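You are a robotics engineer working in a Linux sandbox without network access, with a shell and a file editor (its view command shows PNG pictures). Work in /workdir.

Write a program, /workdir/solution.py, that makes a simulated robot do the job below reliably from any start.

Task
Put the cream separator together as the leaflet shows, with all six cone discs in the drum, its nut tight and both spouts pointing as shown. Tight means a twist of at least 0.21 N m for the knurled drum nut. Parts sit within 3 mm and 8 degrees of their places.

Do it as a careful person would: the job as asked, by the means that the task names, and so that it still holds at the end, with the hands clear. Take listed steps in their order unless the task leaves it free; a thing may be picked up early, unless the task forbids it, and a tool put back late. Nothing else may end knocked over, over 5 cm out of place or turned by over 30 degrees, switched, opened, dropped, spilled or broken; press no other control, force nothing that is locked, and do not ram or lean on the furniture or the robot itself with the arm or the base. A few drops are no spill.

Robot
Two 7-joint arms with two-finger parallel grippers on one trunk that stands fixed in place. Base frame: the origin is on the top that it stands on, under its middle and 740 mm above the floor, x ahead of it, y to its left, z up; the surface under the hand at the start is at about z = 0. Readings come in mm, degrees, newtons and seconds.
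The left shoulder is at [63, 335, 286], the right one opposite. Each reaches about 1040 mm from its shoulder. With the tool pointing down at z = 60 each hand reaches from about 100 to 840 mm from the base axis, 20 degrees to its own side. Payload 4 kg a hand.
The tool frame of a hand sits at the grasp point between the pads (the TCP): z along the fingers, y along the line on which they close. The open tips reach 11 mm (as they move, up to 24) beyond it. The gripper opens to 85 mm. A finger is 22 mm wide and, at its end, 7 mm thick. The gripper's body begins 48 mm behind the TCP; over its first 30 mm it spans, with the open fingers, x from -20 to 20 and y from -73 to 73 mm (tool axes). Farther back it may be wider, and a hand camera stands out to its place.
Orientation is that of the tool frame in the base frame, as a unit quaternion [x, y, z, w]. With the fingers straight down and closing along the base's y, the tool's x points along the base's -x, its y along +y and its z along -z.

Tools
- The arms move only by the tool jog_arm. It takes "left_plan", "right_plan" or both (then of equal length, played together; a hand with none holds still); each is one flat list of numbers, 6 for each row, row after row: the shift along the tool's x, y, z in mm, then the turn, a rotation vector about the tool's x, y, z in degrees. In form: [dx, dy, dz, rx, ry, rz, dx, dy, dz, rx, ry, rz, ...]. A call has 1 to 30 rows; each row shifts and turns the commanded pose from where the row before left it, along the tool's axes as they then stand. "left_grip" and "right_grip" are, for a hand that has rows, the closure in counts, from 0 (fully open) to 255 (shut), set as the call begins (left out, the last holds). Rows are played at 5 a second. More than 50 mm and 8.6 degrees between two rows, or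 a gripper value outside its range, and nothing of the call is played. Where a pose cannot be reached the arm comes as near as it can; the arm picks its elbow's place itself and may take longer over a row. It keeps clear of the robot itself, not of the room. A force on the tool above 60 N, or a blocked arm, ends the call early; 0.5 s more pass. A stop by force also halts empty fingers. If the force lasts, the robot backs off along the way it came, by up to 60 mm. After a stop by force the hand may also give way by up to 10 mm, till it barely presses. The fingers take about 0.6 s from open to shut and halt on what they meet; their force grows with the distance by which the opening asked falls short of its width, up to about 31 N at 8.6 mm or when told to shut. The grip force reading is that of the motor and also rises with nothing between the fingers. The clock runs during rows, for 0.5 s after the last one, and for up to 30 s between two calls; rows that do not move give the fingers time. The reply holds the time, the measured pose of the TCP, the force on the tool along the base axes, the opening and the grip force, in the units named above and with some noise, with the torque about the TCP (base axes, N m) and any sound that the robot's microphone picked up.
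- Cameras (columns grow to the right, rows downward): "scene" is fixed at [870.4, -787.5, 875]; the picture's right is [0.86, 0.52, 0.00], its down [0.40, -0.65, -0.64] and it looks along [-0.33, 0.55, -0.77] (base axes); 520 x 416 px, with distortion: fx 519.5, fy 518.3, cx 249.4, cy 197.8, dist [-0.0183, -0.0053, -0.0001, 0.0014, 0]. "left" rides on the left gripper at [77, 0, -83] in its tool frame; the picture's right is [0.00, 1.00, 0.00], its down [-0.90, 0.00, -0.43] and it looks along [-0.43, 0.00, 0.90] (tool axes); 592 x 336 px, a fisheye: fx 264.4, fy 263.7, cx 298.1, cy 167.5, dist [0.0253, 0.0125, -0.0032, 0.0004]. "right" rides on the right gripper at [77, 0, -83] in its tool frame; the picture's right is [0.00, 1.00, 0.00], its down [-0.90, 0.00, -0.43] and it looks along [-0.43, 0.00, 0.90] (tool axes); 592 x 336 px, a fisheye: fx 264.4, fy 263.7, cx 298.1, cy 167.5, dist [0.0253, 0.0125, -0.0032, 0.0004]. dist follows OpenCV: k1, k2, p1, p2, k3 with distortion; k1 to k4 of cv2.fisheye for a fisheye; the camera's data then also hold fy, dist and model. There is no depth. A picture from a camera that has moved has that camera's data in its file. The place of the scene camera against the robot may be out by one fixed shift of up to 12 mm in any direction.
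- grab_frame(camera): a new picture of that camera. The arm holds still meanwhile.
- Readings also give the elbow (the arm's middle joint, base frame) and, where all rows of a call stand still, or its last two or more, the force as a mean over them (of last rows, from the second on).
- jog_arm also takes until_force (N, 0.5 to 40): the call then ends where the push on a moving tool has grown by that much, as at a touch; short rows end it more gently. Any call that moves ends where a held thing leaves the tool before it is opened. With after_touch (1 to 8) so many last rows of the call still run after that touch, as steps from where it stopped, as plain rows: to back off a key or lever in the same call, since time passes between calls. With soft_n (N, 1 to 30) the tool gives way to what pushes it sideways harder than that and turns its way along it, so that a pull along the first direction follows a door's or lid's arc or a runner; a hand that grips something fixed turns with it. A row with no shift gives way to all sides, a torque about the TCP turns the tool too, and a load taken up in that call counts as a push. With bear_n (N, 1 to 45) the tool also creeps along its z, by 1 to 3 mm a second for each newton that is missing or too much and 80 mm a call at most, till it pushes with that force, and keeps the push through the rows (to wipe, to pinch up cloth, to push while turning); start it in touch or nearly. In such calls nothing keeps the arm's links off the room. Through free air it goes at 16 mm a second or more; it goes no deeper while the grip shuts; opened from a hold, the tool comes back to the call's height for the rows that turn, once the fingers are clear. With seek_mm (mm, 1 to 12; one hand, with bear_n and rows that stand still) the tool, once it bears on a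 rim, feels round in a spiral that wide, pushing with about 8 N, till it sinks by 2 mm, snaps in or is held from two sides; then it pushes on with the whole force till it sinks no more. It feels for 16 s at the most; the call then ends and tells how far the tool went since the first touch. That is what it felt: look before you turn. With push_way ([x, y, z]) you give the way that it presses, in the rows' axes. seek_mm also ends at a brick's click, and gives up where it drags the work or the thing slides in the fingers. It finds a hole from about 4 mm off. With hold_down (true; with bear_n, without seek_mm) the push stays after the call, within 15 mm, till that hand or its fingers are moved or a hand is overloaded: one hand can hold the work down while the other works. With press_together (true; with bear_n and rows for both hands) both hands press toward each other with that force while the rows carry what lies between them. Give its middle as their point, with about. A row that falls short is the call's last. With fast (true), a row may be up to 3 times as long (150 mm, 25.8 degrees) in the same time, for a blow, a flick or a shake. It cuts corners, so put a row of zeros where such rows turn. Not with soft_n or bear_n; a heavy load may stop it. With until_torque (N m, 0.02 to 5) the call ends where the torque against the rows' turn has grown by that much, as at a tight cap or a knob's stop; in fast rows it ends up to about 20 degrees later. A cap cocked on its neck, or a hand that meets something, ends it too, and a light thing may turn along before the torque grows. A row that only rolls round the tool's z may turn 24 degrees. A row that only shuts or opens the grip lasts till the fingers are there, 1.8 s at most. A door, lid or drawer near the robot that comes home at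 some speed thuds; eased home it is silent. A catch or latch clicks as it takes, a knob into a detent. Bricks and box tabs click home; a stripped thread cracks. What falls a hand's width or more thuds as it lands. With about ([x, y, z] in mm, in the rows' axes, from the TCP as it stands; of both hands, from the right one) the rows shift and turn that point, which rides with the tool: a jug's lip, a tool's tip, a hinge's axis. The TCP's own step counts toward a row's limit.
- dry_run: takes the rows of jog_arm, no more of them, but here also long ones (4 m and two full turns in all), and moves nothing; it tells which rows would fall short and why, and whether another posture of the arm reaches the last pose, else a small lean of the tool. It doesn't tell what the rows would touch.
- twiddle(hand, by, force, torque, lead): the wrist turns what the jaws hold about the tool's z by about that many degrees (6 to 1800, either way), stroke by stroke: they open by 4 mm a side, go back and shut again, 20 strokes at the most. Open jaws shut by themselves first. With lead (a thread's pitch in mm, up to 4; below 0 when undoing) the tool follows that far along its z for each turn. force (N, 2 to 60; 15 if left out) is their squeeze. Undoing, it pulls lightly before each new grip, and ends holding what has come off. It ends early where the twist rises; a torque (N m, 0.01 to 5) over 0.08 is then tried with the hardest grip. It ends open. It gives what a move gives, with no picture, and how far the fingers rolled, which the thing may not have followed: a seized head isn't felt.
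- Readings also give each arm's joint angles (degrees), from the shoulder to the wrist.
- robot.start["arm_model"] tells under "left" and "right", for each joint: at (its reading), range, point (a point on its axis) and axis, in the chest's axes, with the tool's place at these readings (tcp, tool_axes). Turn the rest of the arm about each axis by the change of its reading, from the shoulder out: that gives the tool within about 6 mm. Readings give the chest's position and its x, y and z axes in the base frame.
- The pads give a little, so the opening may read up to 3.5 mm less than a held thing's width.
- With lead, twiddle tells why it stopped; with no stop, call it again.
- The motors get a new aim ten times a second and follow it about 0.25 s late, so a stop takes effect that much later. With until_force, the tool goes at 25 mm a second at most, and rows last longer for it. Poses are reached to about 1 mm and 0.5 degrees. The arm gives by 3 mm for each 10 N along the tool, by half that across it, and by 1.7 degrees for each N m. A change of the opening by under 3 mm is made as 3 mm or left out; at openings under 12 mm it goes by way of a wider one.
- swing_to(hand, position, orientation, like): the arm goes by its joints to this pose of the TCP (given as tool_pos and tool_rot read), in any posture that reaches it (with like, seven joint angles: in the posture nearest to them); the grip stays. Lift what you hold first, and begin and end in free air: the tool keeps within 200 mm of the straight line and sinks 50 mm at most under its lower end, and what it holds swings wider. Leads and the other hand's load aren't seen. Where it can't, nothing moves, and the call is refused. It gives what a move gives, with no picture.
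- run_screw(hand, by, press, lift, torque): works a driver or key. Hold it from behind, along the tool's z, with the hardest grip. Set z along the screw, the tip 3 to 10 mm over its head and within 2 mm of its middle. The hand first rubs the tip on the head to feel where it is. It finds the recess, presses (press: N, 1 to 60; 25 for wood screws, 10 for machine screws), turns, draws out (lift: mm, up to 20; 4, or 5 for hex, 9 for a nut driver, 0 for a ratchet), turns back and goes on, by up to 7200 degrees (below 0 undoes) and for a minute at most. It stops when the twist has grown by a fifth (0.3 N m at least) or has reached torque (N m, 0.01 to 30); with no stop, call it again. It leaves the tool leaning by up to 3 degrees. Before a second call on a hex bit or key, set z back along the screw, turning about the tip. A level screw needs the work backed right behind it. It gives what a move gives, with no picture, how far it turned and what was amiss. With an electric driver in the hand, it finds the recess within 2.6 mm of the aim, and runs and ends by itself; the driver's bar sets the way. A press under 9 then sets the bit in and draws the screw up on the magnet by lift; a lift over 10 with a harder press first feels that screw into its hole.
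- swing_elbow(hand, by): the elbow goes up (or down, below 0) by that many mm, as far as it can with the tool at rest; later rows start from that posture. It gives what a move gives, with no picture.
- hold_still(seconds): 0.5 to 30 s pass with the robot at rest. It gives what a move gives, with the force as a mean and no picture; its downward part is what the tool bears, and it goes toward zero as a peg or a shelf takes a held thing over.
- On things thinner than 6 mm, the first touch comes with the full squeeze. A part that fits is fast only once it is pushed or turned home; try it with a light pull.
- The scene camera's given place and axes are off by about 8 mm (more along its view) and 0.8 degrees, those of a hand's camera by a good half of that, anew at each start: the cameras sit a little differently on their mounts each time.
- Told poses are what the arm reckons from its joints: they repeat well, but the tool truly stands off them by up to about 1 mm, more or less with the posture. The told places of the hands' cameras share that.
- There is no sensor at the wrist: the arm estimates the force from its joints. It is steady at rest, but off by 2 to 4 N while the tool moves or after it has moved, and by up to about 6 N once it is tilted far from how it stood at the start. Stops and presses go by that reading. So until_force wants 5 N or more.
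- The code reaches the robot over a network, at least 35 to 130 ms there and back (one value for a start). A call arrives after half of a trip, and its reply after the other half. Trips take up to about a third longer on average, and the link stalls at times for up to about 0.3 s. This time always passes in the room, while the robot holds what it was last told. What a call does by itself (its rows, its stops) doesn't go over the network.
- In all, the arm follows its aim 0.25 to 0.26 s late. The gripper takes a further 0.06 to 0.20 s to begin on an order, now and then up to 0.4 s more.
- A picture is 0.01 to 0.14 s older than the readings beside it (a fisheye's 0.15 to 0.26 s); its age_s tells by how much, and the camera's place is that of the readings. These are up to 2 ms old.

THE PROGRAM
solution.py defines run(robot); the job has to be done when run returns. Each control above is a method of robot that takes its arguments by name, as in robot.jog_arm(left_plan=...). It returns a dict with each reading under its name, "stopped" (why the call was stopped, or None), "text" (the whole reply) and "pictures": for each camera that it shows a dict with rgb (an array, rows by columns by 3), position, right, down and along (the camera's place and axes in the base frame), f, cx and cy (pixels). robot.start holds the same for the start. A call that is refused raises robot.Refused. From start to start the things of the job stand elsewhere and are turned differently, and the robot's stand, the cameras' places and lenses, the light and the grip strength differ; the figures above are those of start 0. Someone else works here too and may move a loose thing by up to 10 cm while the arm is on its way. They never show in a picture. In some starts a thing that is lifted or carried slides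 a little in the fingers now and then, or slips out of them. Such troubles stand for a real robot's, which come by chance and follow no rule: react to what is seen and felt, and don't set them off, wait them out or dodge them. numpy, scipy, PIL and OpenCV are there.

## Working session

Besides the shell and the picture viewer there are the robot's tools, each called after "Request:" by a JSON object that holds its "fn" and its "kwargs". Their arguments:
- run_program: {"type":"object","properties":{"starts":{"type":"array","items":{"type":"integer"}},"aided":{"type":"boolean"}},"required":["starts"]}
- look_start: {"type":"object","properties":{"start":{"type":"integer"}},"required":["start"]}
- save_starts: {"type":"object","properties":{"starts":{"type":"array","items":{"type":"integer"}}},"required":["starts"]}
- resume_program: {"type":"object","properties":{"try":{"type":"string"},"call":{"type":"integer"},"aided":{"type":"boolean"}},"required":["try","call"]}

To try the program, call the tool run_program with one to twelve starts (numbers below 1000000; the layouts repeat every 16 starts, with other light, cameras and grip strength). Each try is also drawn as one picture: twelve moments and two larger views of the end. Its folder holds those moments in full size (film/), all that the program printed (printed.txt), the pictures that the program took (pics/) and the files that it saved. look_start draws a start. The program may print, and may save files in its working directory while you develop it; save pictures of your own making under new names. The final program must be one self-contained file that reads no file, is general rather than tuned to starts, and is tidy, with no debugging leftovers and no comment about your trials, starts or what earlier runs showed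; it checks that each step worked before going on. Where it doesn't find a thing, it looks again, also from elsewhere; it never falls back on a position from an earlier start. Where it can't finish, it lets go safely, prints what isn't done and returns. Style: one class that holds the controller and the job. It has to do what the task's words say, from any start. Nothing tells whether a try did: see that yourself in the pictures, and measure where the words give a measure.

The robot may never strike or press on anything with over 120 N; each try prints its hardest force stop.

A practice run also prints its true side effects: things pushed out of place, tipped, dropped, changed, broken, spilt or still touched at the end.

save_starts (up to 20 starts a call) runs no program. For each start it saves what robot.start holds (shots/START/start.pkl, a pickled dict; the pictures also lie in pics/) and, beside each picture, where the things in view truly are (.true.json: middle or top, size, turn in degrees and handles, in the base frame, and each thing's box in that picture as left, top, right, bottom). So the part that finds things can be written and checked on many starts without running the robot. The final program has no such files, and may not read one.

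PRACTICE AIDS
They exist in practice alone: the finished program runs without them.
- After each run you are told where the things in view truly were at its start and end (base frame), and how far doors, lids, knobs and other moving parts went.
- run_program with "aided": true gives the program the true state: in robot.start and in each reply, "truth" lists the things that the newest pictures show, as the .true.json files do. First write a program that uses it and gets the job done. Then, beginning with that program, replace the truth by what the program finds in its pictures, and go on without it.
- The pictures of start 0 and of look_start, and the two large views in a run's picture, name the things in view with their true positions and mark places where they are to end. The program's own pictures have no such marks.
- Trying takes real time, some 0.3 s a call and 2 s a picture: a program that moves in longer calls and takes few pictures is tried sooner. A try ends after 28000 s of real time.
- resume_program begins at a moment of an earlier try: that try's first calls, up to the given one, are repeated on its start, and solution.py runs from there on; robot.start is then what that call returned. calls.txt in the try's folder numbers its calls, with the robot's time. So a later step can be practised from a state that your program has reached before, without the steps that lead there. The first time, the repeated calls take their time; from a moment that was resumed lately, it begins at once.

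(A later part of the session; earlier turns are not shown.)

```bash
cd /workdir/dev; cat p4_arm.py p5_job.py
```

```text
# ---------------------------------------------------------------------------------- the arms

HANDS = ('right', 'left')
SIDE = {'right': -1, 'left': 1}
SHOULDER = {hand: np.array([62, 335 * SIDE[hand], 286.0]) for hand in HANDS}
UPPER_ARM, FOREARM, HAND = 421, 314, 310


def elbow_for(hand, tool):
    """The highest place of the elbow for a tool pose, and the wrist's place."""
    wrist = tool[:3, 3] - HAND * tool[:3, 2]
    span = wrist - SHOULDER[hand]
    length = np.linalg.norm(span)
    along = min((length ** 2 + UPPER_ARM ** 2 - FOREARM ** 2) / (2 * length), UPPER_ARM)
    upward = unit(Z - span * span[2] / length ** 2)
    return (SHOULDER[hand] + along * span / length + np.sqrt(UPPER_ARM ** 2 - along ** 2) * upward,
            wrist)


def slack(hand, tool):
    """How far the arm stays within its limits at a tool pose, roughly in degrees."""
    elbow, wrist = elbow_for(hand, tool)
    length = np.linalg.norm(wrist - SHOULDER[hand])
    forearm = (wrist - elbow) @ tool[:3, :3]
    bend = angle_between(forearm, Z)
    twist = abs(bearing(forearm)) if tool[2, 2] < -0.75 else 0
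    return min((724 - length) / 2, (length - 260) / 2, 113 - bend, bend - 12, 160 - twist)


def outward(hand, place):
    """The bearing of a place from the shoulder: the yaw at which the wrist is least twisted."""
    return bearing(place - SHOULDER[hand])


def straight_way(hand, start, goal, step):
    """Poses from start to goal, one for each row; the wrist turns the way round that it can."""
    def coordinates(tool):
        lean = swing(-Z, tool[:3, 2])
        middle = outward(hand, elbow_for(hand, tool)[1])
        yaw = bearing((turn(-lean) @ tool)[:3, 0])
        return np.r_[tool[:3, 3], lean, middle + wrap(yaw - middle)]

    first = coordinates(start)
    change = coordinates(goal) - first
    turning = np.linalg.norm(change[3:6]) + abs(change[6])
    count = max(1, int(np.ceil(max(np.linalg.norm(change[:3]) / step, turning / 8.2))))
    return [shift(c[:3]) @ turn(c[3:6]) @ pointing_down(c[6])
            for c in first + np.outer(np.arange(1, count + 1) / count, change)]


def hand_points(opening):
    """Points all over the fingers, the gripper, its camera and the wrist, in the tool's frame."""
    tip, half = tip_reach(opening), opening / 2
    boxes = [((-11, half, tip - 12), (11, half + 7, tip), 5),
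             ((-14, half, tip - 30), (14, half + 15, tip - 12), 9),
             ((-20, half, -48), (20, half + 28, tip - 30), 13),
             ((-20, 0, -78), (20, 50 + 0.27 * opening, -48), 14),
             ((40, 0, -100), (92, 15, -66), 15),
             ((-40, 0, -100), (40, 40, -78), 16), ((-44, 0, -310), (44, 44, -140), 30)]
    points = np.vstack([
        np.stack(np.meshgrid(*(np.linspace(a, b, int((b - a) / step) + 2) for a, b in zip(low, high))),
                 -1).reshape(-1, 3) for low, high, step in boxes])
    return np.vstack([points, points * (1, -1, 1)])

# ---------------------------------------------------------------------------------- the job

def step_of(kind, seat, entry, width, tips, yaw=None, leans=(0, 8, -8, 16, -16), drop=0):
    """One step of the leaflet.

    seat: the part's height on the stand. entry: how far above that it meets what guides it.
    width, tips: the width that the fingers grip, and the height of their tips on the part.
    yaw: its turn against the stand, if that matters. drop: how far above its seat it is let go.
    """
    return SimpleNamespace(kind=kind, seat=shift(0, 0, seat) @ turn(Z * (yaw or 0)), entry=entry,
                           width=width, tips=tips, round=yaw is None, leans=leans, drop=drop,
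                           way=-Z)


CRANK = SimpleNamespace(kind='crank', entry=32, width=7.9, round=False, drop=0, way=-X,
                        seat=shift(50, 0, 74.4) @ turn(Y * 90))
LEAFLET = [
    CRANK,
    step_of('drum bottom', 111.7, 12, 16, 57),
    step_of('sealing ring', 127.7, 75, 56, -8, leans=(0,), drop=9.5),
    *(step_of('cone disc', 132 + 4.55 * k, 63 - 4.55 * k, 48, -3, leans=(0,), drop=max(5 - 4 * k, 1.5))
      for k in range(6)),
    step_of('drum hood', 131.7, 63, 58.2, 10),
    step_of('drum nut', 181, 14, 28.2, 2, leans=(0,)),
    step_of('skim milk spout', 99.6, 95, 79.4, 62.5, yaw=230, leans=(0, 5, -5, 10, -10)),
    step_of('cream spout', 161.6, 33, 79.4, 36.5, yaw=310, leans=(0, 5, -5, 10, -10)),
    step_of('float chamber', 197.6, 6, 79.4, 36.5, leans=(0, 5, -5, 10, -10)),
    step_of('float', 209.3, 6, 11.4, 15, leans=(0, 10, -10, 20, -20)),
    step_of('milk tank', 233.6, 6, 5.5, 60, leans=(0,)),
    step_of('tap', 245.3, 18, 21.6, 77, leans=(0, 8, -8, 16, -16, 24, -24)),
]
FLAT = (4, 4, 0.3, 0.03, 0.03, 5)
LOOSE = (4, 4, 4, 8, 8, 8)


def grasps(step):
    """The ways to hold a part: the tool's pose in the part's frame, and how awkward each is."""
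    behind = shift(0, 0, -tip_reach(step.width))
    if step.kind == 'crank':
        lying = shift(0, 0, 20.9) @ turn(Z * 180) @ turn(X * 90)
        for lean in (28, 22, 34):
            corner = shift(-23.5, 0, -5) @ pointing_down(0) @ turn(-Y * lean) @ shift(-11, 0, 0)
            yield lying @ corner @ behind, abs(lean - 28)
        return
    for lean in step.leans:
        aside = np.sign(lean) * min(abs(lean) / 3, 4)
        tips = step.tips + (11 - abs(aside)) * np.sin(np.radians(abs(lean)))
        grasp = shift(0, 0, tips) @ pointing_down(0) @ turn(Y * lean) @ shift(aside, 0, 0) @ behind
        holds = [grasp]
        if step.kind == 'milk tank':
            holds = [turn(-X * side * 6.3, (0, side * 69.4, tips)) @ shift(0, side * 69.4, 0) @ grasp
                     for side in (-1, 1)]
        for hold in holds:
            for spin in range(15, 361, 30 if step.kind == 'sealing ring' else 15):
                yield turn(Z * spin) @ hold, abs(lean)


class Assembler:
    """Drives both arms and puts the separator together."""

    def __init__(self, robot):
        self.robot, self.state = robot, robot.start
        self.mount = dict.fromkeys(HANDS, MOUNT)
        self.stand = {}
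        self.things = []
        self.fitted = []
        self.load = None

    # ------------------------------------------------------------------ moving

    def tool(self, hand):
        pose = shift(self.state[f'{hand}_tool_pos'])
        pose[:3, :3] = Rotation.from_quat(self.state[f'{hand}_tool_rot']).as_matrix()
        return pose

    def opening(self, hand):
        return self.state[f'{hand}_opening']

    def play(self, hand, rows, opening=None, **options):
        """Plays the rows; tells whether they ran to their end."""
        if opening is not None:
            options[f'{hand}_grip'] = int(np.clip(round((85.3 - opening) / 0.3345), 0, 255))
        for first in range(0, len(rows), 30):
            options[f'{hand}_plan'] = np.ravel(rows[first:first + 30]).tolist()
            self.state = self.robot.jog_arm(**options)
            if self.state['stopped'] or 'out of reach' in self.state['text']:
                return False
        return True

    def move(self, hand, *goals, step=45, rest=0, **options):
        poses = [self.tool(hand)]
        for goal in goals:
            poses += straight_way(hand, poses[-1], goal, step)
        rows = [np.r_[change[:3, 3], rotation_vector(change)]
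                for change in (inverse(a) @ b for a, b in zip(poses, poses[1:]))]
        return self.play(hand, rows + [np.zeros(6)] * rest, **options)

    def grip(self, hand, opening):
        self.play(hand, [np.zeros(6)], opening)

    def pinch_lightly(self, hand, opening):
        """Closes on soft rubber again and again, till the motor only just feels it."""
        for _ in range(14):
            forces = []
            for _ in range(3):
                self.grip(hand, opening)
                forces.append(self.state[f'{hand}_finger_force'])
            if 0.25 < np.mean(forces) < 0.8:
                return True
            opening += 0.33 * np.sign(np.mean(forces) - 0.5)
            self.grip(hand, opening + 5)
        return False

    def settle(self, hand, goal):
        for _ in range(2):
            change = inverse(self.tool(hand)) @ goal
            if np.linalg.norm(change[:3, 3]) < 0.7 and np.linalg.norm(rotation_vector(change)) < 0.6:
                break
            self.move(hand, goal, step=20, rest=1)

    def bear(self, hand, way, force, rows=None, **options):
        """Presses along the way while the rows play."""
        local = way @ self.tool(hand)[:3, :3]
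        return self.play(hand, rows or [np.zeros(6)] * 3, bear_n=force, push_way=local.tolist(), **options)

    def bodies(self, but=None, machine=True):
        """All that is known to stand on the table."""
        found = [(SHAPES[t.kind], t.pose) for t in self.things if t is not but]
        if machine and self.stand:
            found += self.machine(next(iter(self.stand)))
        return found

    def machine(self, hand):
        stand = self.stand[hand]
        return [(SHAPES['stand'], stand), *((SHAPES[s.kind], stand @ s.seat) for s in self.fitted)]

    def travel(self, hand, goal, opening=None):
        """Takes the tool and its load to the goal, over everything on the way."""
        points = hand_points(self.opening(hand))
        if opening is not None:
            points = np.vstack([points, hand_points(opening)])
        if self.load:
            points = np.vstack([points, apply(self.load.held, skin_of(SHAPES[self.load.kind])[::5])])
        start = self.tool(hand)
        heights = height_map(self.bodies(), 16)
        way = [start, *straight_way(hand, start, goal, 44)]
        needed = np.array([pose[2, 3] + 22 - headroom(heights, pose, points) for pose in way])
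        needed = np.maximum(needed, np.maximum(np.r_[needed[1:], 0], np.r_[0, needed[:-1]]))
        needed = np.maximum(needed, [pose[2, 3] for pose in way])
        levels = np.minimum(np.maximum.accumulate(needed), np.maximum.accumulate(needed[::-1])[::-1])
        way = [raised(pose, level - pose[2, 3]) for pose, level in zip(way, levels)]
        way = way[int(levels[0] < start[2, 3] + 1):] + [goal] * int(levels[-1] > goal[2, 3] + 0.01)
        if not self.move(hand, *way, step=49, rest=1, opening=opening):
            raise RuntimeError(f'the {hand} arm was stopped on its way')

    def park(self, hand):
        if SIDE[hand] * self.tool(hand)[1, 3] < 440 or self.tool(hand)[2, 3] < 280:
            self.travel(hand, shift(470, SIDE[hand] * 450, 300) @ pointing_down(0))

    # ------------------------------------------------------------------ seeing

    def look(self, hand):
        picture = self.robot.grab_frame(camera=hand)['pictures'][hand]
        tool = told_pose(picture) @ inverse(MOUNT)
        tool[:3, 3] = self.tool(hand)[:3, 3]
        return make_view(picture, tool @ self.mount[hand], tool, self.opening(hand))

    def measure_stand(self, hand, stand):
        middle = outward(hand, stand[:3, 3])
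        place = stand[:3, 3] - 25 * heading(middle) + 195 * Z
        views = []
        for turned in (-120, 0, 120):
            self.travel(hand, shift(place) @ pointing_down(middle + turned))
            views.append(self.look(hand))
        offsets = grid((10, 1), (10, 1), (0, 1))
        stand = shift(offsets[slide(views, SHAPES['stand'], stand, offsets).argmax()]) @ stand
        self.mount[hand], self.stand[hand], score = calibrate(views, stand, self.mount[hand])
        return score

    def locate(self, hand, thing):
        view = self.look(hand)
        shape, others = SHAPES[thing.kind], self.bodies(thing)
        offsets = grid((8, 1), (8, 1), (0, 1))
        pose = shift(offsets[slide([view], shape, thing.pose, offsets, others).argmax()]) @ thing.pose
        thing.pose, score = refine([view], shape, pose, FLAT, others, (3, 2, 2))
        return score

    # ------------------------------------------------------------------ handling

    def seat_for(self, hand, step, held, yaw=None):
        """The tool's pose that puts a part held like this on its seat."""
        stand = self.stand[hand]
        tool = stand @ step.seat @ inverse(held)
        if step.round:
            tool = turn(Z * (yaw - bearing(tool[:3, 0])), stand[:3, 3]) @ tool
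        return tool

    def plan(self, step, thing, hands):
        """The hand, the grasp and the wrist's yaw at the stand that suit a part best."""
        wide = min(step.width + 18, 85.3)
        points = np.vstack([hand_points(wide), hand_points(step.width)])
        maps = [height_map(self.bodies(thing), margin) for margin in (2, 6, 12)]
        top = apply(thing.pose, skin_of(SHAPES[thing.kind]))[:, 2].max()
        best, at_stand = None, {}
        for hand in hands:
            middle = outward(hand, self.stand[hand][:3, 3])
            for grasp, awkward in grasps(step):
                tool = thing.pose @ grasp
                above = raised(tool, top + 22 - apply(tool, points)[:, 2].min())
                ease = min(slack(hand, tool), slack(hand, above))
                room = sum(headroom(heights, tool, points) > 0.5 for heights in maps)
                if ease < 0 or not room:
                    continue
                key = (hand, (grasp[2] if step.round else grasp).round(3).tobytes())
                if key not in at_stand:
                    options = []
                    for turned in range(-135, 136, 15) if step.round else [0]:
                        seated = self.seat_for(hand, step, inverse(grasp), middle + turned)
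                        ready = shift(-self.stand[hand][:3, :3] @ step.way * (step.entry + 16)) @ seated
                        spare = min(slack(hand, seated), slack(hand, ready), 10)
                        options.append((spare - abs(turned) / 60, spare, middle + turned))
                    at_stand[key] = max(options)
                merit, spare, yaw = at_stand[key]
                twist = abs(wrap(bearing(tool[:3, 0]) - outward(hand, tool[:3, 3])))
                merit += min(ease, 10) + 8 * room - awkward * 0.7 - twist / 40
                if spare >= 0 and (best is None or merit > best.merit):
                    best = SimpleNamespace(merit=merit, hand=hand, grasp=grasp, yaw=yaw, above=above,
                                           wide=wide)
        return best

    def pick(self, step, thing):
        plan = self.plan(step, thing, HANDS)
        hand = plan.hand
        self.park(HANDS[hand == 'right'])
        self.travel(hand, plan.above, plan.wide)
        self.locate(hand, thing)
        plan = self.plan(step, thing, [hand])
        tool = thing.pose @ plan.grasp
        self.move(hand, raised(tool, plan.above[2, 3] - tool[2, 3]), raised(tool, 12), step=20)
        self.move(hand, tool, step=5, until_force=10)
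        self.settle(hand, tool)
        if step.kind == 'sealing ring':
            self.pinch_lightly(hand, 55.6)
        else:
            self.grip(hand, 0)
        self.show(hand, 'gripped')
        self.things = [t for t in self.things if t is not thing]
        thing.held = inverse(self.tool(hand)) @ thing.pose
        self.load = thing
        self.move(hand, raised(self.tool(hand), 32), step=16)
        return plan

    def sight_load(self, hand, step):
        """Measures the part in the hand and the stand under it."""
        view, part = self.look(hand), self.load
        shape, machine = SHAPES[part.kind], self.machine(hand)
        pose, score = refine([view], shape, view.tool @ part.held, (2, 1, 0.7, 1, 3, 1), machine, (4, 2, 2),
                             view.tool @ shift(0, 0, tip_reach(step.width) - 5))
        part.held = inverse(view.tool) @ pose
        whole = merged((pieces, inverse(self.stand[hand]) @ where) for pieces, where in machine)
        self.stand[hand], seen = refine([view], whole, self.stand[hand], (0.7, 0.7, 0.3, 0.02, 0.02, 0.2),
                                        [(shape, pose)], (3, 2))
        return score, seen

    def line_up(self, hand, step, yaw):
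        def ready():
            back = -self.stand[hand][:3, :3] @ step.way * (step.entry + 7)
            return shift(back) @ self.seat_for(hand, step, self.load.held, yaw)

        self.travel(hand, ready())
        for _ in range(3):
            before = ready()
            self.sight_load(hand, step)
            self.settle(hand, ready())
            if np.abs((ready() - before)[:3] @ np.diag([60, 60, 60, 1])).max() < 2:
                break
        return self.seat_for(hand, step, self.load.held, yaw)

    def push(self, hand, goal, way, force=7):
        """Goes toward the goal till something resists; tells how far it stays short."""
        self.move(hand, goal, step=5, until_force=force)
        return (goal - self.tool(hand))[:3, 3] @ way

    def let_go(self, hand, step, gap=12):
        self.grip(hand, min(step.width + gap, 85.3))
        self.load = None
```

```bash
cd /workdir/dev; cat x_debug.py t8.py sv.py e9.py mock.py build.sh
```

```text
import pickle, time as _time
np.set_printoptions(suppress=True, linewidth=200, precision=2)
def fmt(p): return f'{p[:3,3].round(2)} z{(p[:3,2][:2]*57.3).round(1)} yaw {bearing(p[:3,0]):.1f}'
class Spy:
    """counts calls, logs the unusual lines of replies"""
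    def __init__(s, robot, n=0): s.r, s.n, s.start, s.Refused = robot, n, robot.start, robot.Refused; s.truth = {}; s.note(robot.start)
    def note(s, L):
        for t in L.get('truth') or []:
            if t['name'] != 'cone disc': s.truth[t['name']] = t
            else:
                s.truth['discs'] = [d for d in s.truth.get('discs', []) if np.linalg.norm(np.subtract(t['centre'], d['centre'])) > 2] + [t]
    def __getattr__(s, name):
        def call(**kw):
            L = getattr(s.r, name)(**kw); s.n += 1; s.note(L); s.last = L
            extra = [l for l in L['text'].split('\n') if l and not l.startswith(('left_', 'right_', 'chest', 'time', 'truth', 'hardest', 'stops so')) and 'joints allow' not in l]
            if extra and name != 'grab_frame': print(f'   ![{s.n}]', ' | '.join(extra).replace('the force on the tool changed by as much as was asked; the commanded pose now lies on the row\'s line, as far along as the tool got', 'touch')[:420])
            return L
        return call
class Dev(Assembler):
    tag = ''; cheat = True
    def look(s, hand):
        L = s.robot.grab_frame(camera=hand); P = L['pictures'][hand]
        tool = told_pose(P) @ inverse(MOUNT); tool[:3, 3] = s.tool(hand)[:3, 3]
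        v = make_view(P, tool @ s.mount[hand], tool, s.opening(hand)); s.view = v
        s.pname = f'p{s.robot.n:04d}_{hand[0]}_{s.tag}'.replace(' ', '_')
        pickle.dump(dict(pic=P, hand=hand, truth=L.get('truth'), read={k: x for k, x in s.state.items() if k not in ('pictures', 'truth')}, world=s.world()), open(s.pname + '.pkl', 'wb'))
        return v
    def world(s): return {k: x for k, x in vars(s).items() if k not in ('robot', 'state', 'view')}
    def snap(s, name):
        pickle.dump((s.world(), s.robot.truth), open(f'snap{s.robot.n}.pkl', 'wb')); print(f'== snap {s.robot.n} t={s.state["time"]} {name}')
    def restore(s, f):
        w, s.robot.truth = pickle.load(open(f, 'rb')); vars(s).update(w); s.robot.n = int(f.split('snap')[-1][:-4])
    def show(s, h, tag=''):
        L = s.state
        print(f'  {tag} pos', L[h + '_tool_pos'], 'open', L[h + '_opening'], L[h + '_finger_force'], 'q', [int(x) for x in L[h + '_joint angles']], 'elb', round(L[h + '_elbow'][2] - elbow_for(h, s.tool(h))[0][2]))
    def tru(s, name):
        t = s.robot.truth.get({'cone disc': 'discs'}.get(name, name))
        if t is None: return
        if name == 'cone disc': print('  truth', [(d['centre'], d['tilt']) for d in s.robot.last.get('truth') or [] if d['name'] == name and d['centre'][2] > 60])
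        else: print('  truth', t['centre'], 'yaw', t['yaw'], 'tilt', t['tilt'], t['foot_top_z'])
    def locate(s, hand, thing):
        t = None
        if s.cheat and thing.kind in ('drum bottom', 'drum hood', 'float'):
            t = [t for t in s.robot.grab_frame(camera=hand).get('truth') or [] if t['name'] == thing.kind]
        if t and np.linalg.norm(t[0]['centre'][:2] - thing.pose[:2, 3]) > 6:
            print('  MOVED', t[0]['centre']); thing.pose = shift(*t[0]['centre'][:2], t[0]['foot_top_z'][0]); s.travel(hand, s.plan(s.step, thing, [hand]).above)
        a = thing.pose; r = super().locate(hand, thing); print(f'  locate {r:.2f}', fmt(thing.pose), 'moved', (thing.pose - a)[:3, 3].round(1), s.pname); return r
    def sight_load(s, hand, step):
        a, b = s.load.held, s.stand[hand]; r = super().sight_load(hand, step); d = s.load.held @ inverse(a)
        print('  sight', np.round(r, 2), 'held d', (s.load.held - a)[:3, 3].round(2), rotation_vector(d).round(1), 'stand d', (s.stand[hand] - b)[:3, 3].round(2), 'open', s.opening(hand), s.pname); return r
    def settle(s, hand, goal):
        n = s.robot.n; e0 = (s.tool(hand) - goal)[:3, 3]; super().settle(hand, goal)
        (s.robot.n > n) and print('  settle', e0.round(1), '->', (s.tool(hand) - goal)[:3, 3].round(2), rotation_vector(s.tool(hand) @ inverse(goal)).round(2), s.robot.n - n)
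    def from_truth(s):
        T = s.robot.truth; s.things = []
        def add(kind, pose): s.things.append(SimpleNamespace(kind=kind, pose=pose))
        def at(t, off=(0, 0, 0), yaw=0):
            c = np.array(t['centre'], float) + apply(turn(Z * t['yaw']), off); c[2] = t['foot_top_z'][0]; return shift(c) @ turn(Z * (t['yaw'] + yaw))
        for k in ('drum bottom', 'sealing ring', 'drum hood', 'float', 'float chamber', 'milk tank'): add(k, at(T[k]))
        for d in T['discs']: add('cone disc', at(d))
        add('skim milk spout', at(T['skim milk spout'], (13.5, 19, 0), 230)); add('cream spout', at(T['cream spout'], (-13.5, 19, 0), 310))
        c = T['crank']; add('crank', shift(c['centre']) @ turn(Z * (c['yaw'] - 90)) @ shift(27, -34.5, 0) @ turn(-X * 90) @ turn(Z * 180))
        p = at(T['sealing ring'], (85, 80, 0)); p[2, 3] = 10; add('tap', p)
        return at(T['separator stand'], (-11, 0, 0))
    def begin(s, i):
        s.step = step = LEAFLET[i]; s.tag = step.kind; return step, [t for t in s.things if t.kind == step.kind][0]
    def rel(s, h, goal, tag=''):
        print(' ', tag, 'off', (s.tool(h) - goal)[:3, 3].round(2), rotation_vector(s.tool(h) @ inverse(goal)).round(1), 'F', s.state[h + '_force'], 'T', s.state[h + '_wrist_torque'], 'open', s.opening(h), 't', s.state['time'], 'n', s.robot.n)
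    def trial(s, i):
        step, thing = s.begin(i); print('--', i, step.kind)
        plan = s.pick(step, thing); h = plan.hand
        goal = s.line_up(h, step, plan.yaw); s.show(h, h + ' lined')
        short = s.push(h, raised(goal, step.drop - 1.5 * (not step.drop)), -Z, 8); s.rel(h, goal, 'down')
        if short > 2.5:
            s.look(h); s.snap('stuck'); s.bear(h, -Z, 8, seek_mm=3); s.rel(h, goal, 'sought')
        s.let_go(h, step); s.fitted.append(step); s.move(h, raised(s.tool(h), step.entry + 10)); s.look(h); s.tru(step.kind); s.snap(step.kind)
from sv import *
import time
FLAT = (4, 4, 0.3, 0.03, 0.03, 5); TIPPED = (4, 4, 1.5, 3, 3, 5)
ALL=range(0,360,6)
def atts(k):
    sh=SHAPES[k]; I=np.eye(4)
    if k=='stand': return [(I,ALL)]
    if k in('full rack','tray','leaflet'): return [(I,np.arange(-15,15.1,1.5))]
    if k=='crank': return [(shift(0,0,f+10.5)@turn(X*90),ALL) for f in (0,10)]
    if 'spout' in k: return [(shift(0,0,f),ALL) for f in (0,10)]
    tilts={'drum bottom':(10,20,31),'drum hood':(11,17),'drum nut':(22,32),'float':(16,25),'float chamber':(9,),'milk tank':(8,12)}[k]
    return [(shift(0,0,f),[0]) for f in (0,10)]+[(raised(turn(Y*t),-apply(turn(Y*t),skin_of(sh))[:,2].min()),range(0,360,90)) for t in tilts]
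for s in map(int,sys.argv[1:]):
    vs=overs(s,True); T=truths(vs)
    L=layers_of(vs); B=[]; G=[]; print('START',s); t00=time.time()
    for k in ('stand','full rack','tray','leaflet','skim milk spout','cream spout','milk tank','float chamber','crank','float','drum hood','drum bottom','drum nut'):
        t0=time.time(); sh=SHAPES[k]; fixed=k in ('stand','full rack','tray','leaflet'); free=(cv2.morphologyEx(height_map([b for b in B if b[0] is not SHAPES['leaflet']],6),cv2.MORPH_CLOSE,np.ones((9,9)))<=12)&(height_map([b for b in B if b[0] is SHAPES['leaflet']],14)==0)|fixed; free[:60]=False
        ground=height_map(G,0); ground=cv2.erode(cv2.dilate(ground,np.ones((3,3))),np.ones((3,3)))
        C=list(candidates(L,sh,atts(k),free)); t1=time.time(); R=[]
        for c in C:
          for p,tipped in ([(c,False)] if fixed else rests(sh,c,ground)):
            near=sorted(vs,key=lambda v:abs(v.pose[1,3]-p[1,3]))[:2]; oth=[b for b in B if np.linalg.norm(b[1][:2,3]-p[:2,3])<220]
            q,e=refine(near,sh,p,TIPPED if tipped else FLAT,oth,(4,3,2)); R.append((e+0.2*paint_match(near,sh,q,oth)-0.03*tipped,e,q))
        j=int(np.argmax([r[0] for r in R])); q=R[j][2]
        nm={'stand':'separator stand','full rack':'sealing ring'}.get(k,k); t=[t for t in T if t['name']==nm]
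        P=apply(q,skin_of(sh)) if k!='full rack' else apply(q,[PLINTH])
        F=q@turn(Z*{'skim milk spout':-230,'cream spout':-310}.get(k,0))
        loc=apply(inverse(F),P); c=apply(F,(loc.min(0)+loc.max(0))/2)
        e=(c-t[0]['centre']).round(0) if t else np.zeros(3); e[2]*=k!='full rack'
        dy=wrap(bearing(F[:3,0])-t[0]['yaw']) if k in('stand','skim milk spout','cream spout') else 0
        wrong=max([r[0] for r in R if np.linalg.norm(r[2][:2,3]-q[:2,3])>25]+[0]); dt=tilt_of(q)-t[0]['tilt'] if t else tilt_of(q)
        if abs(e).max()>2 or abs(dy)>2 or abs(dt)>3 or R[j][0]-wrong<.25 or R[j][0]<.55: print(f' {k:16} {j} {R[j][0]:.2f} ({R[j][1]:.2f}) wrong {wrong:.2f}',q[:3,3].round(0),f'tilt {tilt_of(q):.0f} err',e,f'{dt:.0f} {dy:.0f}')
        B.append((sh,q))
        if fixed and k!='leaflet': G.append((sh[:1],q))
    print(round(time.time()-t00))
    ims=[overlay(v,B,s=1.3,pad=600) for v in vs]; cv2.imwrite(f'/workdir/v/s{s}.png',np.vstack([np.hstack(ims[1::-1]),np.hstack(ims[:1:-1])])[...,::-1])
from lab import *
np.set_printoptions(suppress=True,linewidth=200,precision=2)
M=pickle.load(open('/workdir/dev/mounts.pkl','rb'))
STARTS=[0,1,2,3,4,5,6,7,9,11,12,13,15]
def dir_of(s): return [d for d,h in M if d.rstrip('/').endswith(f'start{s}')][0]
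def overs(s,cal=False):
    d=dir_of(s); return [lview(f,M[d,h][int(cal)]) for h in 'lr' for f in sorted(glob.glob(d+h+'_over*.pkl'))]
def truths(vs):
    T={}
    for v in vs:
        for t in v.truth: T[t['name'],tuple(np.round(np.array(t['centre'][:2])/8))]=t
    return list(T.values())
def run(robot):
    b = Dev(Spy(robot)); b.restore('/workdir/runs/009_start4/snap44.pkl'); h='left'; step=CRANK
    for k in range(6):
        b.sight_load(h, step)
        goal = b.seat_for(h, step, b.load.held); way = b.stand[h][:3, :3] @ step.way
        b.move(h, shift(-way * 35) @ goal, step=10); b.settle(h, shift(-way * 35) @ goal)
        short = b.push(h, shift(way * 1) @ goal, way, 5); b.rel(h, goal, 'pushed')
        if short < 3: break
        if short > 28: b.move(h, shift(-way * 36) @ goal, step=10)
    b.let_go(h, step); b.fitted.append(step)
    b.move(h, b.tool(h) @ shift(0, 0, -45), step=15); b.show(h, 'back'); b.tag='check'; b.look(h); b.tru('crank'); b.tru('separator stand')
    b.snap('crank done')
    step, thing = b.begin(1)
    plan = b.pick(step, thing); h = plan.hand; b.show(h, 'picked'); print(h, plan.yaw)
    goal = b.line_up(h, step, plan.yaw); b.show(h, 'lined'); b.tru('drum bottom')
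    b.snap('lined')
    b.push(h, raised(goal, -1), -Z, 5); b.rel(h, goal, 'touch')
    b.snap('touch')
    for k in range(10):
        axis = b.stand[h][:3, 3]; change = inverse(b.tool(h)) @ turn(Z * 2, axis) @ b.tool(h)
        b.bear(h, -Z, 5, [np.r_[change[:3, 3], rotation_vector(change)]] * 5); b.rel(h, goal, 'turn')
        if (b.tool(h) - goal)[2, 3] < 7: break
    b.look(h); b.tru('drum bottom'); b.tru('separator stand'); b.tru('crank')
    b.snap('turned')
"""kinematic stand-in: catches crashes only"""
import sys, os, pickle, glob, numpy as np
from scipy.spatial.transform import Rotation
G={}; exec(compile(open('/workdir/solution.py').read(),'solution.py','exec'),G)
class Mock:
    Refused=type('Refused',(Exception,),{})
    def __init__(s,d):
        s.s=pickle.load(open('/workdir/shots/4/start.pkl','rb')); s.pic={h:pickle.load(open(f'{d}/{h[0]}_over0.pkl','rb'))['pic'] for h in('left','right')}
        s.s['truth']=[t for f in glob.glob(d+'/?_over*.pkl') for t in pickle.load(open(f,'rb'))['truth']]; s.s.update(stopped=None,text=''); s.start=dict(s.s); s.rows=0
    def pose(s,h):
        p=G['shift'](s.s[h+'_tool_pos']); p[:3,:3]=Rotation.from_quat(s.s[h+'_tool_rot']).as_matrix(); return p
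    def jog_arm(s,**k):
        for h in('left','right'):
            if h+'_plan' in k:
                p=s.pose(h); R=np.reshape(k[h+'_plan'],(-1,6)); assert len(R)<=30
                for r in R:
                    assert np.linalg.norm(r[:3])<=50 and (np.linalg.norm(r[3:])<=8.6 or np.linalg.norm(r[3:5])<1e-6 and abs(r[5])<=24),r
                    p=p@G['motion'](r)
                    if G['slack'](h,p)<-2: print('slack',h,round(G['slack'](h,p)),p[:3,3].round())
                s.s[h+'_tool_pos']=list(p[:3,3]); s.s[h+'_tool_rot']=Rotation.from_matrix(p[:3,:3]).as_quat(); s.s['time']+=.2*len(R)+.6
                if h+'_grip' in k: s.s[h+'_opening']=85.3-.3345*k[h+'_grip']
        return dict(s.s)
    def grab_frame(s,camera):
        P=dict(s.pic[camera]); c=s.pose(camera)@G['MOUNT']; P.update(position=c[:3,3],right=c[:3,0],down=c[:3,1],along=c[:3,2],rgb=np.full_like(P['rgb'],128))
        return dict(s.s,pictures={camera:P})
    def swing_to(s,hand,position,orientation,**k): s.s[hand+'_tool_pos']=position; s.s[hand+'_tool_rot']=orientation; return dict(s.s)
    def __getattr__(s,n): return lambda **k: dict(s.s)
G['mount_from_pads']=lambda v:G['MOUNT']; G['slide']=lambda v,sh,p,o,*a,**k:-np.linalg.norm(o,axis=1)
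os.makedirs('/tmp/mock',exist_ok=True); os.chdir('/tmp/mock'); G['run'](Mock('/workdir/runs/006_start4'))
#!/bin/bash
cd /workdir/dev; cat p1_geom.py p2_shapes.py p3_vision.py p3b_search.py p4_arm.py p5_job.py "$@" > ../solution.py; python3 -c "import ast;ast.parse(open('../solution.py').read())"
```

```bash
cd /workdir/dev; cat e15.py e16.py e17.py e14.py lab.py pv.py ov.py; ls ../runs; ls ../runs/032_start4 | head -30
```

```text
def run(robot):
    b = Dev(Spy(robot)); h='right'
    import sys, io; out = open('log.txt', 'w'); sys.stdout = open('spy.txt', 'w')
    q = Rotation.from_matrix(pointing_down(0)[:3,:3]).as_quat().tolist()
    b.state = b.robot.swing_to(hand=h, position=[520, -400, 320], orientation=q, like=[-5, 28, 6, 68, -4, 84, 8])
    b.look(h)
    R = lambda: b.robot.truth['sealing ring']
    c = np.array(R()['centre']); c0 = c
    b.move(h, shift(c[0], c[1], 160) @ pointing_down(0), opening=70); b.look(h)
    def o(): x = R(); return f"[{b.opening(h)} {b.state[h+'_finger_force']} dz {b.tool(h)[2,3] - 24.6 - x['centre'][2]:.1f} t{x['tilt']} y{x['yaw']} {x['size'][:2]}]"
    def wall(tag, floor, w, back):
        c = np.array(R()['centre']); yaw = wrap((R()['yaw'] + 15) * 12) / 12
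        tool = shift(c[0], c[1], floor + 24.6) @ pointing_down(yaw) @ shift(0, 24.5, 0)
        b.move(h, raised(tool, 25), opening=20, rest=1); b.move(h, raised(tool, 4), step=12, rest=1)
        b.move(h, raised(tool, -3), step=2, until_force=5); s = f'{tag} w{w} touch {b.tool(h)[2,3]-24.45:.1f} F{b.state[h+"_force"][2]}'
        if back: b.play(h, [np.r_[0, 0, -back, 0, 0, 0]])
        b.grip(h, w); s += o(); z = b.tool(h); b.tag = tag + 'grip'; b.look(h)
        b.play(h, [np.r_[0, 0, -8, 0, 0, 0]] * 2); s += o()
        if R()['centre'][2] > c[2] + 8:
            up = b.tool(h); b.move(h, raised(up, 150), shift(0, 130, 150) @ up @ turn(Z * 25), rest=2); s += ' carried' + o(); b.tag = tag + 'held'; b.look(h)
            b.move(h, raised(up, 150), raised(up, 20), rest=1); s += o()
            b.move(h, raised(z, 1.5), step=8, rest=1)
        b.grip(h, 16); b.play(h, [np.r_[0, 0, -15, 0, 0, 0]] * 2); s += f' end {np.array(R()["centre"]) - c} t{R()["tilt"]}'
        print(s, file=out, flush=True)
    w = 55.85
    for k in range(5):
        c = np.array(R()['centre'])
        tool = shift(c[0], c[1], 22 - 9 + 19.4) @ pointing_down(wrap((R()['yaw'] + 15) * 12) / 12)
        b.move(h, raised(tool, 25), opening=64, rest=1); b.move(h, tool, step=8, rest=1)
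        for j in range(8):
            b.grip(h, w); f = [b.state[h+'_finger_force']]
            for _ in range(2): b.play(h, [np.zeros(6)]); f.append(b.state[h+'_finger_force'])
            print('  try', round(w, 2), b.opening(h), f, file=out); f = np.mean(f)
            if 0.25 < f < 0.9: break
            w += 0.3345 * (1 if f > 0.5 else -1); b.grip(h, 61)
        b.play(h, [np.r_[0, 0, -16, 0, 0, 0]]); print('hop', o(), file=out)
        if R()['centre'][2] > 32:
            there = shift(0, 78, 0) @ b.tool(h); b.move(h, there, raised(there, -18.2), step=30, rest=1); b.grip(h, 66); b.move(h, raised(there, 10)); print('hopped', R(), file=out); break
    for w, back in ((0, 1), (4, 1), (0, 0), (6, 1)):
        if R()['centre'][2] < 14 and R()['tilt'] < 3: wall('B', 10, w, back)
    out.close()
def run(robot):
    b = Dev(Spy(robot)); b.restore('/workdir/runs/029_start4/snap217.pkl'); h = 'right'; step = LEAFLET[10]
    goal = b.seat_for(h, step, b.load.held, bearing(b.tool(h)[:3, 0]))
    def nut(): print('   nut', [(t['centre'], t['yaw'], t['tilt']) for t in b.robot.last.get('truth') or [] if 'nut' in t['name'] or 'hood' in t['name']])
    for k in range(6):
        b.bear(h, -Z, 4, [np.r_[0, 0, 0, 0, 0, 20 * (1 if k else -1)]] * (2 if k else 5), until_torque=0.3); b.rel(h, goal, 'turn'); nut()
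    b.look(h); b.snap('turned')
    for k in range(5):
        b.state = b.robot.twiddle(hand=h, by=360, lead=2, torque=0.3); b.rel(h, goal, 'twiddle'); b.look(h); nut()
def run(robot):
    b = Dev(Spy(robot)); b.restore('/workdir/runs/029_start4/snap217.pkl'); h = 'right'; step = LEAFLET[10]; b.robot.n = 234
    goal = b.seat_for(h, step, b.load.held, bearing(b.tool(h)[:3, 0]))
    b.move(h, raised(b.tool(h), 1.5))
    for k in range(3):
        b.state = b.robot.twiddle(hand=h, by=360, lead=1.5, torque=0.3); b.rel(h, goal, 'twiddle'); print(b.state['stopped'], {k: v for k, v in b.state.items() if not k.startswith(('left', 'right', 'chest', 'text', 'truth'))})
        if b.state['stopped']: break
    b.load = None; b.fitted.append(step); b.move(h, raised(b.tool(h), 30)); b.look(h); b.snap('nut')
    for i in range(11, 17): b.trial(i)
def run(robot):
    b = Dev(Spy(robot)); h='right'; rng = np.random.default_rng(int(abs(robot.start['right_tool_pos'][0]) * 10))
    import sys, io; out = open('log.txt', 'w'); sys.stdout = open('spy.txt', 'w')
    q = Rotation.from_matrix(pointing_down(0)[:3,:3]).as_quat().tolist()
    try:
        b.state = b.robot.swing_to(hand=h, position=[520, -400, 320], orientation=q, like=[-5, 28, 6, 68, -4, 84, 8]); print('swing', b.state['time'], b.state['stopped'], b.state[h+'_joint angles'], file=out)
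    except robot.Refused as e: print('refused', e, file=out)
    b.move(h, shift(520, -400, 300) @ pointing_down(0)); b.look(h)
    R = lambda: b.robot.truth['sealing ring']
    c = np.array(R()['centre']); yaw = R()['yaw'] - 90 + 15
    tool = shift(c[0], c[1], 22 - 8 + 19.4) @ pointing_down(yaw)
    b.move(h, raised(tool, 130), opening=70); b.look(h); c = np.array(R()['centre'])
    def o(): x = R(); return f"[{b.opening(h)} {b.state[h+'_finger_force']} slip {(b.tool(h)-tool)[2,3] - x['centre'][2] + 24:.0f} t{x['tilt']} y{x['yaw']}]"
    b.move(h, raised(tool, 15), rest=1)
    for k in range(8):
        w = rng.choice([55.9, 55.55, 55.2, 54.55, 53.9])
        tool = shift(tool[:3, 3]) @ pointing_down(wrap((R()['yaw'] + 15) * 12) / 12)
        b.grip(h, 64); b.move(h, tool, step=8, rest=1)
        b.play(h, [np.zeros(6)], w); s = f'{w} {o()}'
        b.play(h, [np.r_[0, 0, -16, 0, 0, 0]]); s += o()
        if R()['centre'][2] > 32:
            b.play(h, [np.zeros(6)] * 3); s += o()
        if R()['centre'][2] > 36:
            up = b.tool(h); b.move(h, raised(up, 150), shift(0, 130, 150) @ up @ turn(Z * 25), rest=2); s += ' carried' + o()
            b.move(h, raised(up, 150), raised(up, 20), rest=1); s += o()
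        z = R()['centre'][2]
        if z > 30: b.move(h, raised(tool, (b.tool(h)-tool)[2,3] + 28 - z), step=8, rest=1)
        print(s, file=out, flush=True)
        b.grip(h, 66)
        if R()['tilt'] > 3 or np.abs(np.array(R()['centre']) - c).max() > 2.5: print('lost', R(), file=out); break
    out.close()
import pickle, glob, os, sys, numpy as np, cv2
exec(''.join(open(os.path.join(os.path.dirname(os.path.abspath(__file__)), f)).read() for f in ('p1_geom.py', 'p2_shapes.py', 'p3_vision.py', 'p3b_search.py', 'p4_arm.py')))
from prof import pack
from cam import save
def lview(f, mount=MOUNT):
    d = pickle.load(open(f, 'rb')); h = d.get('hand') or {'l': 'left', 'r': 'right'}[os.path.basename(f)[0]]
    tool = told_pose(d['pic']) @ inverse(MOUNT); tool[:3, 3] = d['read'][h + '_tool_pos']
    v = make_view(d['pic'], tool @ mount, tool, d['read'][h + '_opening']); v.rgb = d['pic']['rgb']; v.name = os.path.basename(f)[:-4]; v.truth = d.get('truth'); v.hand = h
    return v
def overlay(v, bodies, s=3, pad=15, others=(), size=None, text=''):
    px = [traced(v, sh, p, others)[1] for sh, p in bodies]; px = np.vstack(px)
    if not len(px): return np.zeros((50, 50, 3), np.uint8)
    lo = np.maximum(px.min(0).astype(int) - pad, 0); hi = np.minimum(px.max(0).astype(int) + pad, v.rgb.shape[1::-1])
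    if size: s = size / max(hi - lo)
    im = cv2.resize(v.rgb[lo[1]:hi[1], lo[0]:hi[0]], None, fx=s, fy=s, interpolation=cv2.INTER_CUBIC)
    for u in ((px - lo + 0.5) * s - 0.5): cv2.circle(im, tuple(np.round(u * 8).astype(int)), 8, (0, 255, 0), -1, cv2.LINE_AA, 3)
    cv2.putText(im, text or getattr(v, 'name', ''), (2, 12), 0, 0.45, (0, 0, 255), 1)
    return im
def at(x, y, z, yaw=0): return shift(x, y, z) @ turn(Z * yaw)
def fmt(p): return f'{p[:3,3].round(2)} tilt {tilt_of(p):.1f} yaw {bearing(p[:3,0]):.1f}'
"""pv.py run n1 n2 ...: saved pictures with the program's belief at that time (before the fit) or of the next picture (+)"""
import sys, glob, pickle, os
exec(''.join(open('/workdir/dev/'+f).read() for f in ('p1_geom.py','p2_shapes.py','p3_vision.py','p3b_search.py','p4_arm.py','p5_job.py','x_debug.py')))
from prof import pack
def pload(f):
    d=pickle.load(open(f,'rb')); b=Dev.__new__(Dev); vars(b).update(d['world']); h=d['hand']; b.state=d['read']
    tool=told_pose(d['pic'])@inverse(MOUNT); tool[:3,3]=d['read'][h+'_tool_pos']
    v=make_view(d['pic'],tool@b.mount[h],tool,d['read'][h+'_opening']); v.rgb=d['pic']['rgb']; v.name=os.path.basename(f)[:-4]; v.hand=h; v.truth=d['truth']
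    return v,b
def draw(v,bodies,crop=(148,20,448,320),s=2.1,cols=None):
    im=cv2.resize(v.rgb[crop[1]:crop[3],crop[0]:crop[2]],None,fx=s,fy=s,interpolation=cv2.INTER_CUBIC)
    for i,(sh,p) in enumerate(bodies):
        px=traced(v,sh,p,[b for j,b in enumerate(bodies) if j!=i])[1]
        for u in ((px-crop[:2]+0.5)*s-0.5): cv2.circle(im,tuple(np.round(u*8).astype(int)),7,(cols[i] if cols else (0,255,0)),-1,cv2.LINE_AA,3)
    cv2.putText(im,v.name,(2,14),0,0.5,(0,0,255),2); return im
def belief(v,b):
    B=b.bodies(machine=False)+(b.machine(v.hand) if v.hand in b.stand else []); c=[(0,255,0)]*len(B)
    if b.load: B.append((SHAPES[b.load.kind],v.tool@b.load.held)); c.append((0,255,255))
    return B,c
def find(run,n): return glob.glob(f'/workdir/runs/{run}/p{int(n):04d}_*.pkl')[0]
if __name__=='__main__':
    run=sys.argv[1]; ims=[]; full='full' in sys.argv; raw='raw' in sys.argv
    for a in sys.argv[2:]:
        if a in('full','raw'): continue
        if ':' in a: run,a=a.split(':')
        v,b=pload(find(run,a)); B,c=belief(v,b)
        ims.append(draw(v,[] if raw else B,cols=c,**(dict(crop=(0,0,592,336),s=1.6) if full else {})))
    pack(ims,'/workdir/v/a.png')
from lab import *
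def ov(s):
    ims=[cv2.resize(pickle.load(open(f'/workdir/runs/007_start{s}/{n}.pkl','rb'))['pic']['rgb'],None,fx=1.3,fy=1.3,interpolation=cv2.INTER_CUBIC) for n in ('l_over1','l_over0','r_over1','r_over0')]
    return np.vstack([np.hstack(ims[:2]),np.hstack(ims[2:])])
if __name__=='__main__':
    cv2.imwrite('/workdir/v/a.png',np.vstack([ov(s) for s in sys.argv[1:]])[...,::-1])
002_start0
003_start0
004_start4
005_start4
006_start4
007_start0
007_start1
007_start11
007_start12
007_start13
007_start15
007_start2
007_start3
007_start5
007_start6
007_start7
007_start9
008_start4
009_start4
010_start4
011_start4
012_start4
013_start4
014_start4
015_start4
016_start4
017_start4
018_start4
019_start4
020_start4
021_start0
021_start2
021_start3
021_start5
021_start6
021_start9
022_start4
023_start4
024_start0
024_start2
024_start3
024_start5
024_start6
024_start9
025_start4
026_start1
026_start12
026_start13
026_start2
026_start5
026_start7
027_start1
027_start12
027_start2
028_start1
028_start12
028_start2
029_start4
030_start4
031_start4
032_start4
calls.txt
film
film.png
p0238_r_drum_nut.pkl
p0241_l_skim_milk_spout.pkl
p0247_l_skim_milk_spout.pkl
p0253_l_skim_milk_spout.pkl
p0256_r_cream_spout.pkl
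p0264_r_cream_spout.pkl
p0269_r_cream_spout.pkl
p0272_l_float_chamber.pkl
p0280_l_float_chamber.pkl
p0285_l_float_chamber.pkl
p0289_r_float.pkl
p0295_r_float.pkl
p0300_r_float.pkl
p0303_l_milk_tank.pkl
p0310_l_milk_tank.pkl
p0315_l_milk_tank.pkl
p0318_r_tap.pkl
p0325_r_tap.pkl
p0331_r_tap.pkl
pics
printed.txt
snap238.pkl
snap253.pkl
snap269.pkl
snap285.pkl
snap300.pkl
snap315.pkl
```

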